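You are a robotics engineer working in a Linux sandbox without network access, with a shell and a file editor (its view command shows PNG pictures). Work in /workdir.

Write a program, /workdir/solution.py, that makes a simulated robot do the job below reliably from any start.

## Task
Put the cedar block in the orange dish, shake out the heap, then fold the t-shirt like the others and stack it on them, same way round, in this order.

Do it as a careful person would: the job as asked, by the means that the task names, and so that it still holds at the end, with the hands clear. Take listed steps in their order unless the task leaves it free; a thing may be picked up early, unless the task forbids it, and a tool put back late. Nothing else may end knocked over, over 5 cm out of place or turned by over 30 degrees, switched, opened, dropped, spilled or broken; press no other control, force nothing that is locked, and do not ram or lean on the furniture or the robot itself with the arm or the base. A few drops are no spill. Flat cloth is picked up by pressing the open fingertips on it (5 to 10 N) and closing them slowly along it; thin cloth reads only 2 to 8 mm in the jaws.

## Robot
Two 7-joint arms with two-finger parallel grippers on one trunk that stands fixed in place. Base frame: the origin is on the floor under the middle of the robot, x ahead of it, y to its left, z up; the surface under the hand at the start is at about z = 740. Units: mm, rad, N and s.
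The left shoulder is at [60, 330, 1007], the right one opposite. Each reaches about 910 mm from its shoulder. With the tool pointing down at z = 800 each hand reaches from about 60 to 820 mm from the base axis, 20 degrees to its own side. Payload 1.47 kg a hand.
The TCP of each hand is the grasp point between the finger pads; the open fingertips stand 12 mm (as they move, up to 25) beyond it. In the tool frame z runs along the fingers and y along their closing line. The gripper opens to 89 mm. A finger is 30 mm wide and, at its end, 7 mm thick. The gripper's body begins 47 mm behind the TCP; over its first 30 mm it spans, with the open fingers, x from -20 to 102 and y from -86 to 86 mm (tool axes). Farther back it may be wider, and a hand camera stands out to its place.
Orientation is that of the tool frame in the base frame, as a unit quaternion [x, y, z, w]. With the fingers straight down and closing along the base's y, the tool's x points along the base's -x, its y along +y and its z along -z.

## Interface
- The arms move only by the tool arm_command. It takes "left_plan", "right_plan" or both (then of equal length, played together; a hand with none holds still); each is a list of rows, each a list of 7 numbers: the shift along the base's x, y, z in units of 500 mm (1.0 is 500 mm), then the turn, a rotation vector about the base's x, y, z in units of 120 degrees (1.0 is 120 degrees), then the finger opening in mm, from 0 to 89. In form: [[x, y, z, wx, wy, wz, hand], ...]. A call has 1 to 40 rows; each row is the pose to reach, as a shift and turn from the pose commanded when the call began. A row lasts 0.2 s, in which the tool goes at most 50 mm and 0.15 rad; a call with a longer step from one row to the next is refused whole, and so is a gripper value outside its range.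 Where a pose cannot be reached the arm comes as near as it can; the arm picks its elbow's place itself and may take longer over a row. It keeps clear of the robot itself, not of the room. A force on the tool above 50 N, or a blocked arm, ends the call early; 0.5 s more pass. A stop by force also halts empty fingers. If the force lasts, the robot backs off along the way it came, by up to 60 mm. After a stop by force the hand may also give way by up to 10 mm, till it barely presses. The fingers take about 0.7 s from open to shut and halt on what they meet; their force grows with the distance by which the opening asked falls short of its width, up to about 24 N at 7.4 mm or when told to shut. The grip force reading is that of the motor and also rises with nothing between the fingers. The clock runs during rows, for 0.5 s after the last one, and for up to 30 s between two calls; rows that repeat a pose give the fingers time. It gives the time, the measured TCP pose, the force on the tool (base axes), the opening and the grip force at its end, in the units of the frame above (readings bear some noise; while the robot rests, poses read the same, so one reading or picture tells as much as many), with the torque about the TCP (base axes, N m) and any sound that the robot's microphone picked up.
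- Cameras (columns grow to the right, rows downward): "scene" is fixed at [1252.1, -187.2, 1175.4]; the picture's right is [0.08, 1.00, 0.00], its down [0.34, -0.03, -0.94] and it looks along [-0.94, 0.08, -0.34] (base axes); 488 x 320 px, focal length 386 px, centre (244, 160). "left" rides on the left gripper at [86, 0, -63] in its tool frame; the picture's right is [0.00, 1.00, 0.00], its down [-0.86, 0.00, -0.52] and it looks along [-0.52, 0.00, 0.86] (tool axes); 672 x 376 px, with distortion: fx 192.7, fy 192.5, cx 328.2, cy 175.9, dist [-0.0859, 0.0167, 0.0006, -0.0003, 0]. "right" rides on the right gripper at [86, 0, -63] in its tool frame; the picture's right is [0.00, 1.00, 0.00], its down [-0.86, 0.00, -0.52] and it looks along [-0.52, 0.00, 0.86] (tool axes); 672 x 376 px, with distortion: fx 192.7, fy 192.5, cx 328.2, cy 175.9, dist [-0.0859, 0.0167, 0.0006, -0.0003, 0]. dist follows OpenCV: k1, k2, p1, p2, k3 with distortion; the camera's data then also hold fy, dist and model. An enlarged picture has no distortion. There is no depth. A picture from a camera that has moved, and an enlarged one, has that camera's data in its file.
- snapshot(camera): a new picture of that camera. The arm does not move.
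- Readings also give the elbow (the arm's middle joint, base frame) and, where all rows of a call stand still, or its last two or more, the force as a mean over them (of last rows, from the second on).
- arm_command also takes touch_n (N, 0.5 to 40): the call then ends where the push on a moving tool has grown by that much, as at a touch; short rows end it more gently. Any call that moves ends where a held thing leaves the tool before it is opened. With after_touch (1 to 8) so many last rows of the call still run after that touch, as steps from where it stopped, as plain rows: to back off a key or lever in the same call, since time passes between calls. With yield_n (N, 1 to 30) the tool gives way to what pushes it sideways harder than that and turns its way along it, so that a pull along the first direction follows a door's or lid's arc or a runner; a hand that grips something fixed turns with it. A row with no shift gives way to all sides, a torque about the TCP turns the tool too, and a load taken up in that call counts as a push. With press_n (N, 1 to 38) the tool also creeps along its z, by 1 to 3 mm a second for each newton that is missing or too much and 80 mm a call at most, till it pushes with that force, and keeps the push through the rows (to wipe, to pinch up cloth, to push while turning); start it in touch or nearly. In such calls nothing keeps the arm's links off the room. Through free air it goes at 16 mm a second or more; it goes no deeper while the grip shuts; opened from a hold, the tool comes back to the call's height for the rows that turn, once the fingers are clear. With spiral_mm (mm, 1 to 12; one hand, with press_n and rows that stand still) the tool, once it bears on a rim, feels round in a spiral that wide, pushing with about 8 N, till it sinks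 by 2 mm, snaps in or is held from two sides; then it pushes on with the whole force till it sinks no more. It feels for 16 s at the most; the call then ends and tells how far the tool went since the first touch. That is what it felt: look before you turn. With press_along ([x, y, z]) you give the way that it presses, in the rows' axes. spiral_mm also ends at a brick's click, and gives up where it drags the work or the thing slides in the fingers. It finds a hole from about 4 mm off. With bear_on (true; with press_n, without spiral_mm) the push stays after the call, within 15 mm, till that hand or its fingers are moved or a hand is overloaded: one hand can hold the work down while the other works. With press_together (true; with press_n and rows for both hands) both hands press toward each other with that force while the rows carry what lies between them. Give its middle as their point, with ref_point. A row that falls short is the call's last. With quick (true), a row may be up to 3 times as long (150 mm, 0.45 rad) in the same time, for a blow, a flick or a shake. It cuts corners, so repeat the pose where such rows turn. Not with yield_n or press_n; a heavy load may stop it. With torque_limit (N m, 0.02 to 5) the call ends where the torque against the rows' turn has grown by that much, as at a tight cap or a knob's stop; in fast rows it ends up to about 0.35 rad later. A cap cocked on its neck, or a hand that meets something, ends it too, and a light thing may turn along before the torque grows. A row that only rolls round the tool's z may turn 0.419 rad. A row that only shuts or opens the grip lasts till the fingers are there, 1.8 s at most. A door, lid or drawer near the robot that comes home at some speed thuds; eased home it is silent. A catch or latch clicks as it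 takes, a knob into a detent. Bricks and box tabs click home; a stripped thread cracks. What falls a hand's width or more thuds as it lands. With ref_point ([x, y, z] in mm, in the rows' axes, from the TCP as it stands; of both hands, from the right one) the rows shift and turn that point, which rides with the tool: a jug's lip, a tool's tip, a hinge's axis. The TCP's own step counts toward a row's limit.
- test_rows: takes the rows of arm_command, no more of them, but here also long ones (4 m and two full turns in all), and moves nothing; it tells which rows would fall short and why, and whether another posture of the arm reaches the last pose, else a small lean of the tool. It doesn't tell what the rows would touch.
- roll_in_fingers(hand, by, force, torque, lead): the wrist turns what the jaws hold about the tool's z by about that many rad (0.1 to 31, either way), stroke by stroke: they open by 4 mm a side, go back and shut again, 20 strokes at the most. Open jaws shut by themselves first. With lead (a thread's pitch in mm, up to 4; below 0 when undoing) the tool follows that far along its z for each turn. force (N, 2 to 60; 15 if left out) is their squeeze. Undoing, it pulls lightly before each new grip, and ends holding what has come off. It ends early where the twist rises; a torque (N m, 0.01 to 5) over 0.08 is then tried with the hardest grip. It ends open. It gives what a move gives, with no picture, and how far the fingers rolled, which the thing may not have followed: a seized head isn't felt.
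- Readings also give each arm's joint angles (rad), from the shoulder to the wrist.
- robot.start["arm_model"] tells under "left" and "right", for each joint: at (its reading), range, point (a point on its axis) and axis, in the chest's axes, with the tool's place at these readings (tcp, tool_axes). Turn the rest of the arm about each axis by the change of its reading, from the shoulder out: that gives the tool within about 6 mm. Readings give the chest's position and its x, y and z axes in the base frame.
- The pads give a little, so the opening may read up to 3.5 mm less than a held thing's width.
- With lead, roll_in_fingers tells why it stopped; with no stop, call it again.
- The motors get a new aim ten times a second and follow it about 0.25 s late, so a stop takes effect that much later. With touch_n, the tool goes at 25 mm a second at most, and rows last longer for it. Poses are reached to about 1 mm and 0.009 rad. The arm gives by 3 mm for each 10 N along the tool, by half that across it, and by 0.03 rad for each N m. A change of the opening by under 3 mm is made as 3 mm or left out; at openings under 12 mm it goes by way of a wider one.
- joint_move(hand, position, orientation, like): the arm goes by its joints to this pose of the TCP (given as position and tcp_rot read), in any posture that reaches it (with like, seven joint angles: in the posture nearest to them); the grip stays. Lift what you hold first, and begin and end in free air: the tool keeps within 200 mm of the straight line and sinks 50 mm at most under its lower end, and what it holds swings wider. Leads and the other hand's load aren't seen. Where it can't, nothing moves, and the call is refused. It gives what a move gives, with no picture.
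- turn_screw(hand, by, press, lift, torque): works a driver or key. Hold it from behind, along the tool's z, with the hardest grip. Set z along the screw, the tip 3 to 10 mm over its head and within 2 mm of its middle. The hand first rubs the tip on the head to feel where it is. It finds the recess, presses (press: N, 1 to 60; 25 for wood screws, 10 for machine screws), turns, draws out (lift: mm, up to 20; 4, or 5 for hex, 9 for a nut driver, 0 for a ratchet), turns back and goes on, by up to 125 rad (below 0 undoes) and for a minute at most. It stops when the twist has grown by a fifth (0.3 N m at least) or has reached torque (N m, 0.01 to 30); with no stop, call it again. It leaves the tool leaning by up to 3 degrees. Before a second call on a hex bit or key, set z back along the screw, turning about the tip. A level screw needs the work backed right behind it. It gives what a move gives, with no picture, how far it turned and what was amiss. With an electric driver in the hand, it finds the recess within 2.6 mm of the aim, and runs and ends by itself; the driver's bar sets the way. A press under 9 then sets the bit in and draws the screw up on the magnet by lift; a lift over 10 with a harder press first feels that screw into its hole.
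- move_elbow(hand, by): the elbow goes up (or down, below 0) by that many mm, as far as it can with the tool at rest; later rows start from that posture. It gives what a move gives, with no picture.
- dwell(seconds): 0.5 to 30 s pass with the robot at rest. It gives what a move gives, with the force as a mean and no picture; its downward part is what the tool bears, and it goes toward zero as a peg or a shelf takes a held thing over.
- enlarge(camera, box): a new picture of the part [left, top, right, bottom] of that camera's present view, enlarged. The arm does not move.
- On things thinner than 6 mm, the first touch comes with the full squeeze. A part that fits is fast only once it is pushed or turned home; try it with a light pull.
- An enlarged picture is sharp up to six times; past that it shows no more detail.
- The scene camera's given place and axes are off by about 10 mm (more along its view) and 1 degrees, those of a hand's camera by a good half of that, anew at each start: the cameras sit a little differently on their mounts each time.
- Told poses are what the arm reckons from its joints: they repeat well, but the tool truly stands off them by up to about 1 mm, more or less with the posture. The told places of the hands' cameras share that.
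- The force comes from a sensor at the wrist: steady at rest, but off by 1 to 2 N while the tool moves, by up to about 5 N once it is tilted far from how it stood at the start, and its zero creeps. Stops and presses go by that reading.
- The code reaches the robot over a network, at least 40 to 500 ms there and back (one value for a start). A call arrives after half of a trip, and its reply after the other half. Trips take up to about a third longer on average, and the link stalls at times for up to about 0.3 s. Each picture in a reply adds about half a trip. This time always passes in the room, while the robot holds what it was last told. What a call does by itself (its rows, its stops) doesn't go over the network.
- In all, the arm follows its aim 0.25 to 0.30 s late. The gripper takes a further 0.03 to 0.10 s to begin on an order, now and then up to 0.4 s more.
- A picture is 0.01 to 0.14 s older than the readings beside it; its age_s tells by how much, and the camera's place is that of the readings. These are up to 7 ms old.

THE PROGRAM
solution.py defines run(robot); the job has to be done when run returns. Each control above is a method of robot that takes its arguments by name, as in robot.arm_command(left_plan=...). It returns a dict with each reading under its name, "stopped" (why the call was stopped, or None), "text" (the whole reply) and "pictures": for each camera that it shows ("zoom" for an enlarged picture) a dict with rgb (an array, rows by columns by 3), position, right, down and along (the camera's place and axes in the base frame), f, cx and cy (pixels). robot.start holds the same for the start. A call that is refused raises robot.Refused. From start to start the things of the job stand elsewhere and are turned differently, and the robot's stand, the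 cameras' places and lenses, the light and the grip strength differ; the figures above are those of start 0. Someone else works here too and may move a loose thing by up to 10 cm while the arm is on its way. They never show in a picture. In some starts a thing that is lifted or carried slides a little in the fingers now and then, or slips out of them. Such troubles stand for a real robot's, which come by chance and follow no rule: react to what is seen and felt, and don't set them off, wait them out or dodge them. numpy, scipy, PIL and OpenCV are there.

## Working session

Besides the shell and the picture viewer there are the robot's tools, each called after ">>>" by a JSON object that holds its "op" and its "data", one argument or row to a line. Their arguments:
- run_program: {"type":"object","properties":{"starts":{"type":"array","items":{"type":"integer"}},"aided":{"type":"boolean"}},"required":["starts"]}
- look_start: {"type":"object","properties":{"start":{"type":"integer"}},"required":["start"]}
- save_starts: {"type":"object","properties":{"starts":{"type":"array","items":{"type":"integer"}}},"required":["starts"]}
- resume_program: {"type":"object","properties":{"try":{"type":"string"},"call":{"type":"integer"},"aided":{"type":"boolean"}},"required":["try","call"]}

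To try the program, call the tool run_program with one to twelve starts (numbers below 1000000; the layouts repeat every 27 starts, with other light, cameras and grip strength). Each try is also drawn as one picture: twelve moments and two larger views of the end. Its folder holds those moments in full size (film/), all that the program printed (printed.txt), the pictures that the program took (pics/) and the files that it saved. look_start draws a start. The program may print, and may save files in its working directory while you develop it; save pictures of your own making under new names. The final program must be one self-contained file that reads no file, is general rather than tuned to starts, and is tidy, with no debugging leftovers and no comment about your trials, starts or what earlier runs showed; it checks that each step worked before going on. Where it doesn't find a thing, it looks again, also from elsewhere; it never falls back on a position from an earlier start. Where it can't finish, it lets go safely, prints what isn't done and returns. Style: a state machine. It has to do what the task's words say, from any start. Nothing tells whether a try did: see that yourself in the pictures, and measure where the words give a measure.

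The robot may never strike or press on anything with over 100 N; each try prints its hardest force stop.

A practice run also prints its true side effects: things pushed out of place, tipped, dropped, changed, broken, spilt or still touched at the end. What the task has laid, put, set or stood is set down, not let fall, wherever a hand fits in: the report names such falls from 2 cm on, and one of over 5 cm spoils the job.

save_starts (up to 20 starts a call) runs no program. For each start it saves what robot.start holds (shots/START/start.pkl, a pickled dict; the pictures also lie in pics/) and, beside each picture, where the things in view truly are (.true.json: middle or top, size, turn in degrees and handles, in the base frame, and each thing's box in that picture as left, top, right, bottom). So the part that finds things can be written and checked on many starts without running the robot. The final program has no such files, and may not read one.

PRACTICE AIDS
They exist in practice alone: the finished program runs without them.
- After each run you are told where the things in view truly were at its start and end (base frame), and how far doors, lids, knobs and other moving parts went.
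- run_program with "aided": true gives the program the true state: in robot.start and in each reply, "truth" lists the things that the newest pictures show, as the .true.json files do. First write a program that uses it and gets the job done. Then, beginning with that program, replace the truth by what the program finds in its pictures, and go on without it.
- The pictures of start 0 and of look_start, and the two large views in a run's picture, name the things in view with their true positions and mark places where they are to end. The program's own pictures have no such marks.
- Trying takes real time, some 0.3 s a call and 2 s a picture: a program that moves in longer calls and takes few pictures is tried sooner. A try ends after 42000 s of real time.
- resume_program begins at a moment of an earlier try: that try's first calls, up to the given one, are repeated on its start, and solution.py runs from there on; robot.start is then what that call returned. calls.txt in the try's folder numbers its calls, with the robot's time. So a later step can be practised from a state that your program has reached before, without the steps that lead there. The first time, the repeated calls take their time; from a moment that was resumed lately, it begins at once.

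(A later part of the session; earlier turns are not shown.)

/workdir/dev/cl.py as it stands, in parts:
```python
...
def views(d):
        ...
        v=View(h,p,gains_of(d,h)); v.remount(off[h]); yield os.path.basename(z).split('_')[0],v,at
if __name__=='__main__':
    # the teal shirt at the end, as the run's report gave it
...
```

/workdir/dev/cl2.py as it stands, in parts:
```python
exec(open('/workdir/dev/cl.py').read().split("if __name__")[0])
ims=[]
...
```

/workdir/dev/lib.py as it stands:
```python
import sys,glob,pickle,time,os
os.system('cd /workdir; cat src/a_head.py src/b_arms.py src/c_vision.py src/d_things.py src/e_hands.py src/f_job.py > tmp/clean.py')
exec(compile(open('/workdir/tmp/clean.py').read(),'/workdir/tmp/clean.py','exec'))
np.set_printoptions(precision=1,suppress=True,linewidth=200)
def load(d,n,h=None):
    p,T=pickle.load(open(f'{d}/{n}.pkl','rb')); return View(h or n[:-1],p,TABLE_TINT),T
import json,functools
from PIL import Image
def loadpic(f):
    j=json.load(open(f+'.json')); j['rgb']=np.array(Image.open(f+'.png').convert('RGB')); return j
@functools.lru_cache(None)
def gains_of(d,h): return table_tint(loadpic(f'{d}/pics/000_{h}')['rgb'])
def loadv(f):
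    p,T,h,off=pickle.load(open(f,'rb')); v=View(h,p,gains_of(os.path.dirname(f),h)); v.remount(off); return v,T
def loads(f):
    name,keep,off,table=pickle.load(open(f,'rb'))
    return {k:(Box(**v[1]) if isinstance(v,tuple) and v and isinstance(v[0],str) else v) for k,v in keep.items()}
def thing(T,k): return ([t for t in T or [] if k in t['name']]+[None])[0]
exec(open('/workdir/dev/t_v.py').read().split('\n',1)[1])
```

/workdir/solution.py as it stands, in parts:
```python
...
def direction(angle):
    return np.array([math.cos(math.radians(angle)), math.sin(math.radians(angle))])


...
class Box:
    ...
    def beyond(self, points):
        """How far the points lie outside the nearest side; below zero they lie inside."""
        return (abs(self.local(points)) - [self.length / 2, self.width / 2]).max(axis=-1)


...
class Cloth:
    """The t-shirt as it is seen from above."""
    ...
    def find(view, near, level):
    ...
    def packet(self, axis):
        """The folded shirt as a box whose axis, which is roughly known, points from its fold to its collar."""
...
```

View /workdir/tmp/m.png

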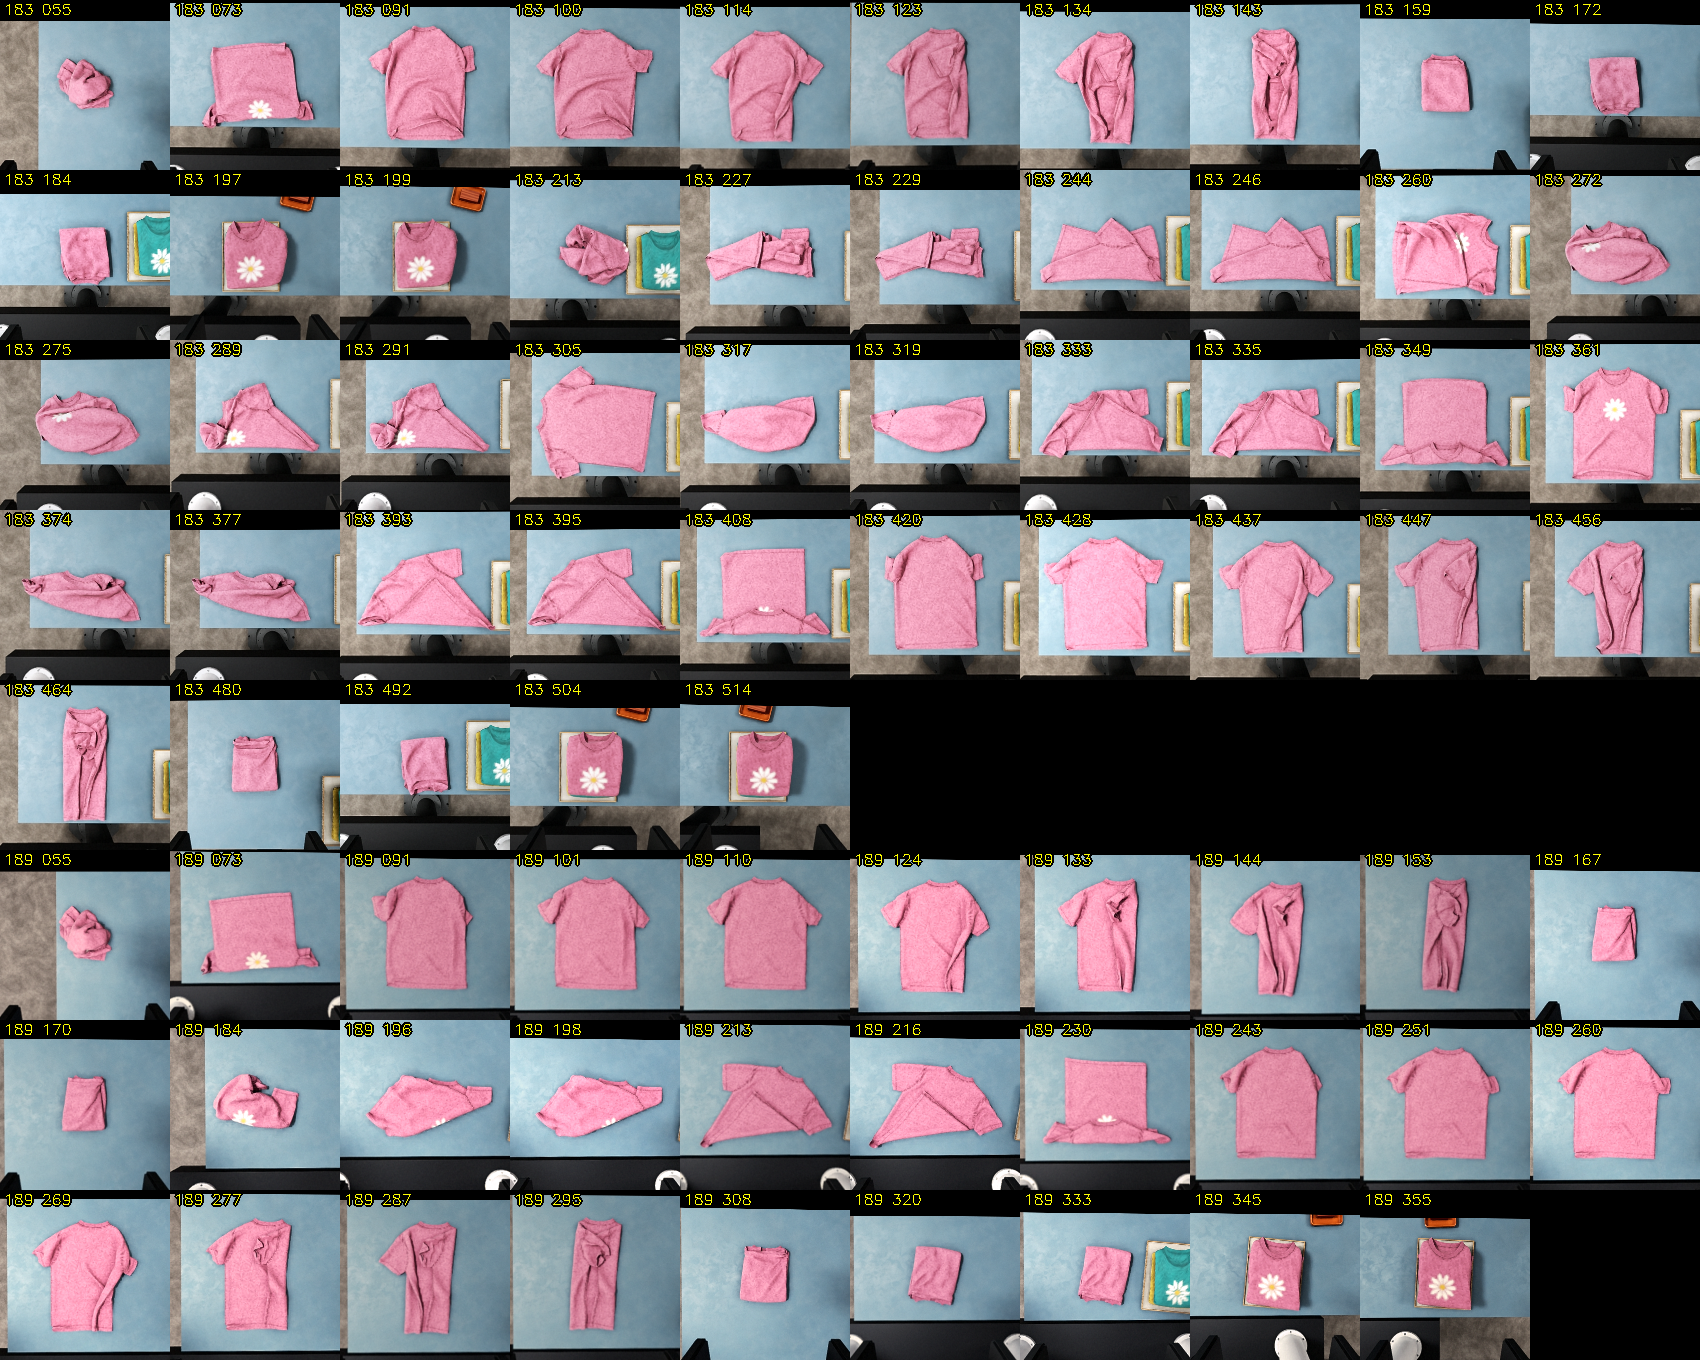

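View /workdir/runs/035_start183/film.png

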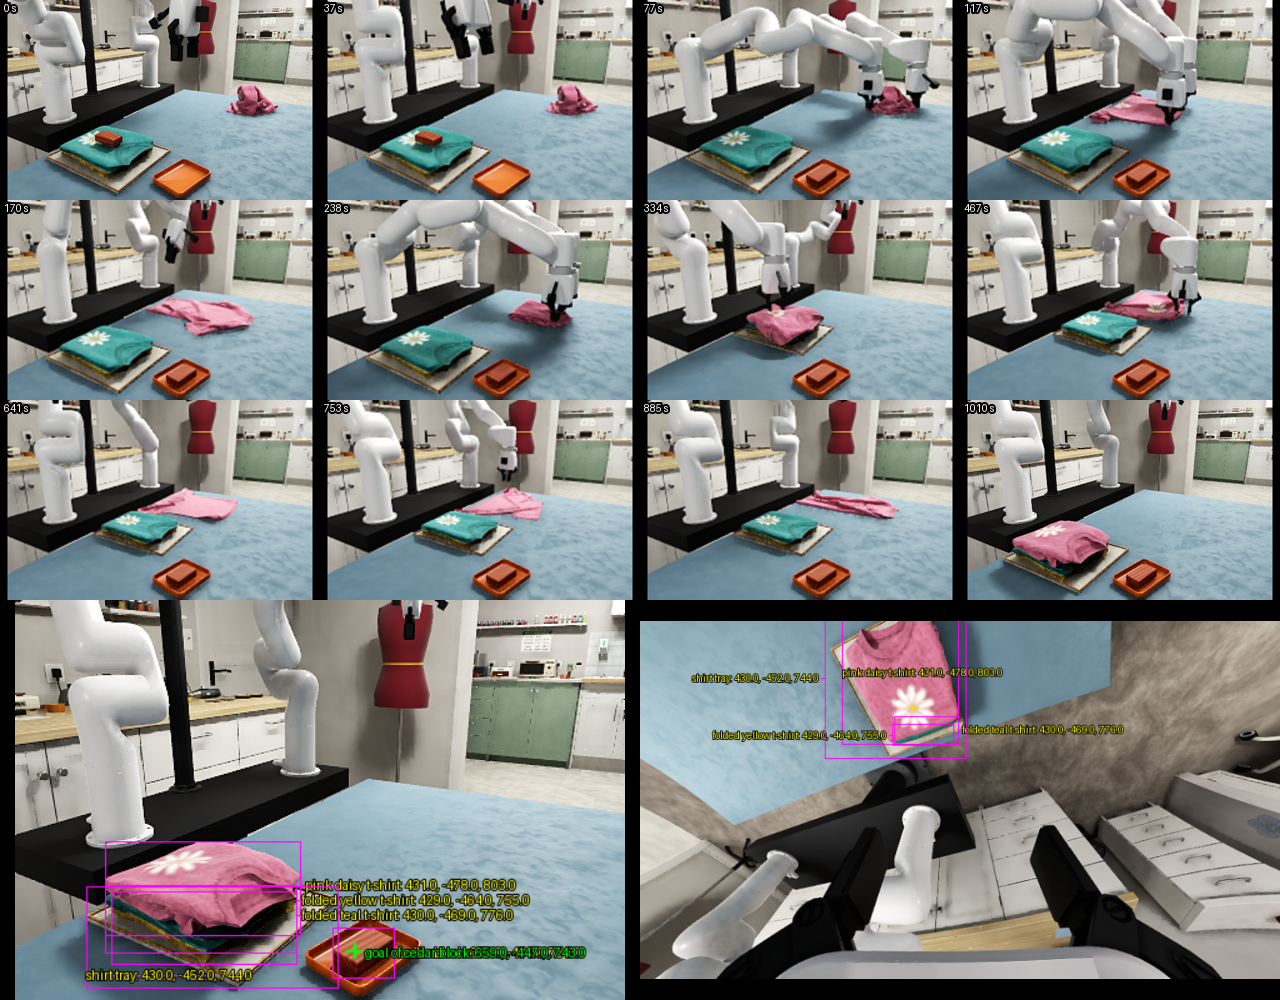

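```bash
cd /workdir; python3 - <<'EOF'
exec(open('/workdir/dev/cl.py').read().split("if __name__")[0])
for n,v,at in views('runs/035_start189'):
    if n=='167':
        c=Cloth.find(v,at,752); p=c.packet(direction(0)); print('189 first fold',round(p.length),round(p.width),'out',round(p.beyond(c.outline).max()))
EOF
for s in $(seq 182 193); do cmp solution.py runs/035_start$s/solution.py || echo differs $s; done; md5sum solution.py; tail -14 solution.py; grep -c -E "pickle|truth|log\(\"|development" solution.py
```

```text
189 first fold 214 161 out 6
198babab82286bc3ac3d8ed02c4b1788  solution.py
            self.see_pile()
        return self.return_tray


def run(robot):
    job = Job(robot)
    for first in (job.survey, job.return_tray):
        try:
            job.run(first)
        except (GiveUp, robot.Refused) as reason:
            print(f"Stopped: {reason}")
        job.leave_off()
    undone = job.STEPS[job.steps_done:] + ("putting the tray back",) * job.tray_is_away()
    print("Not done: " + ", ".join(undone) if undone else "Done.")
0
```

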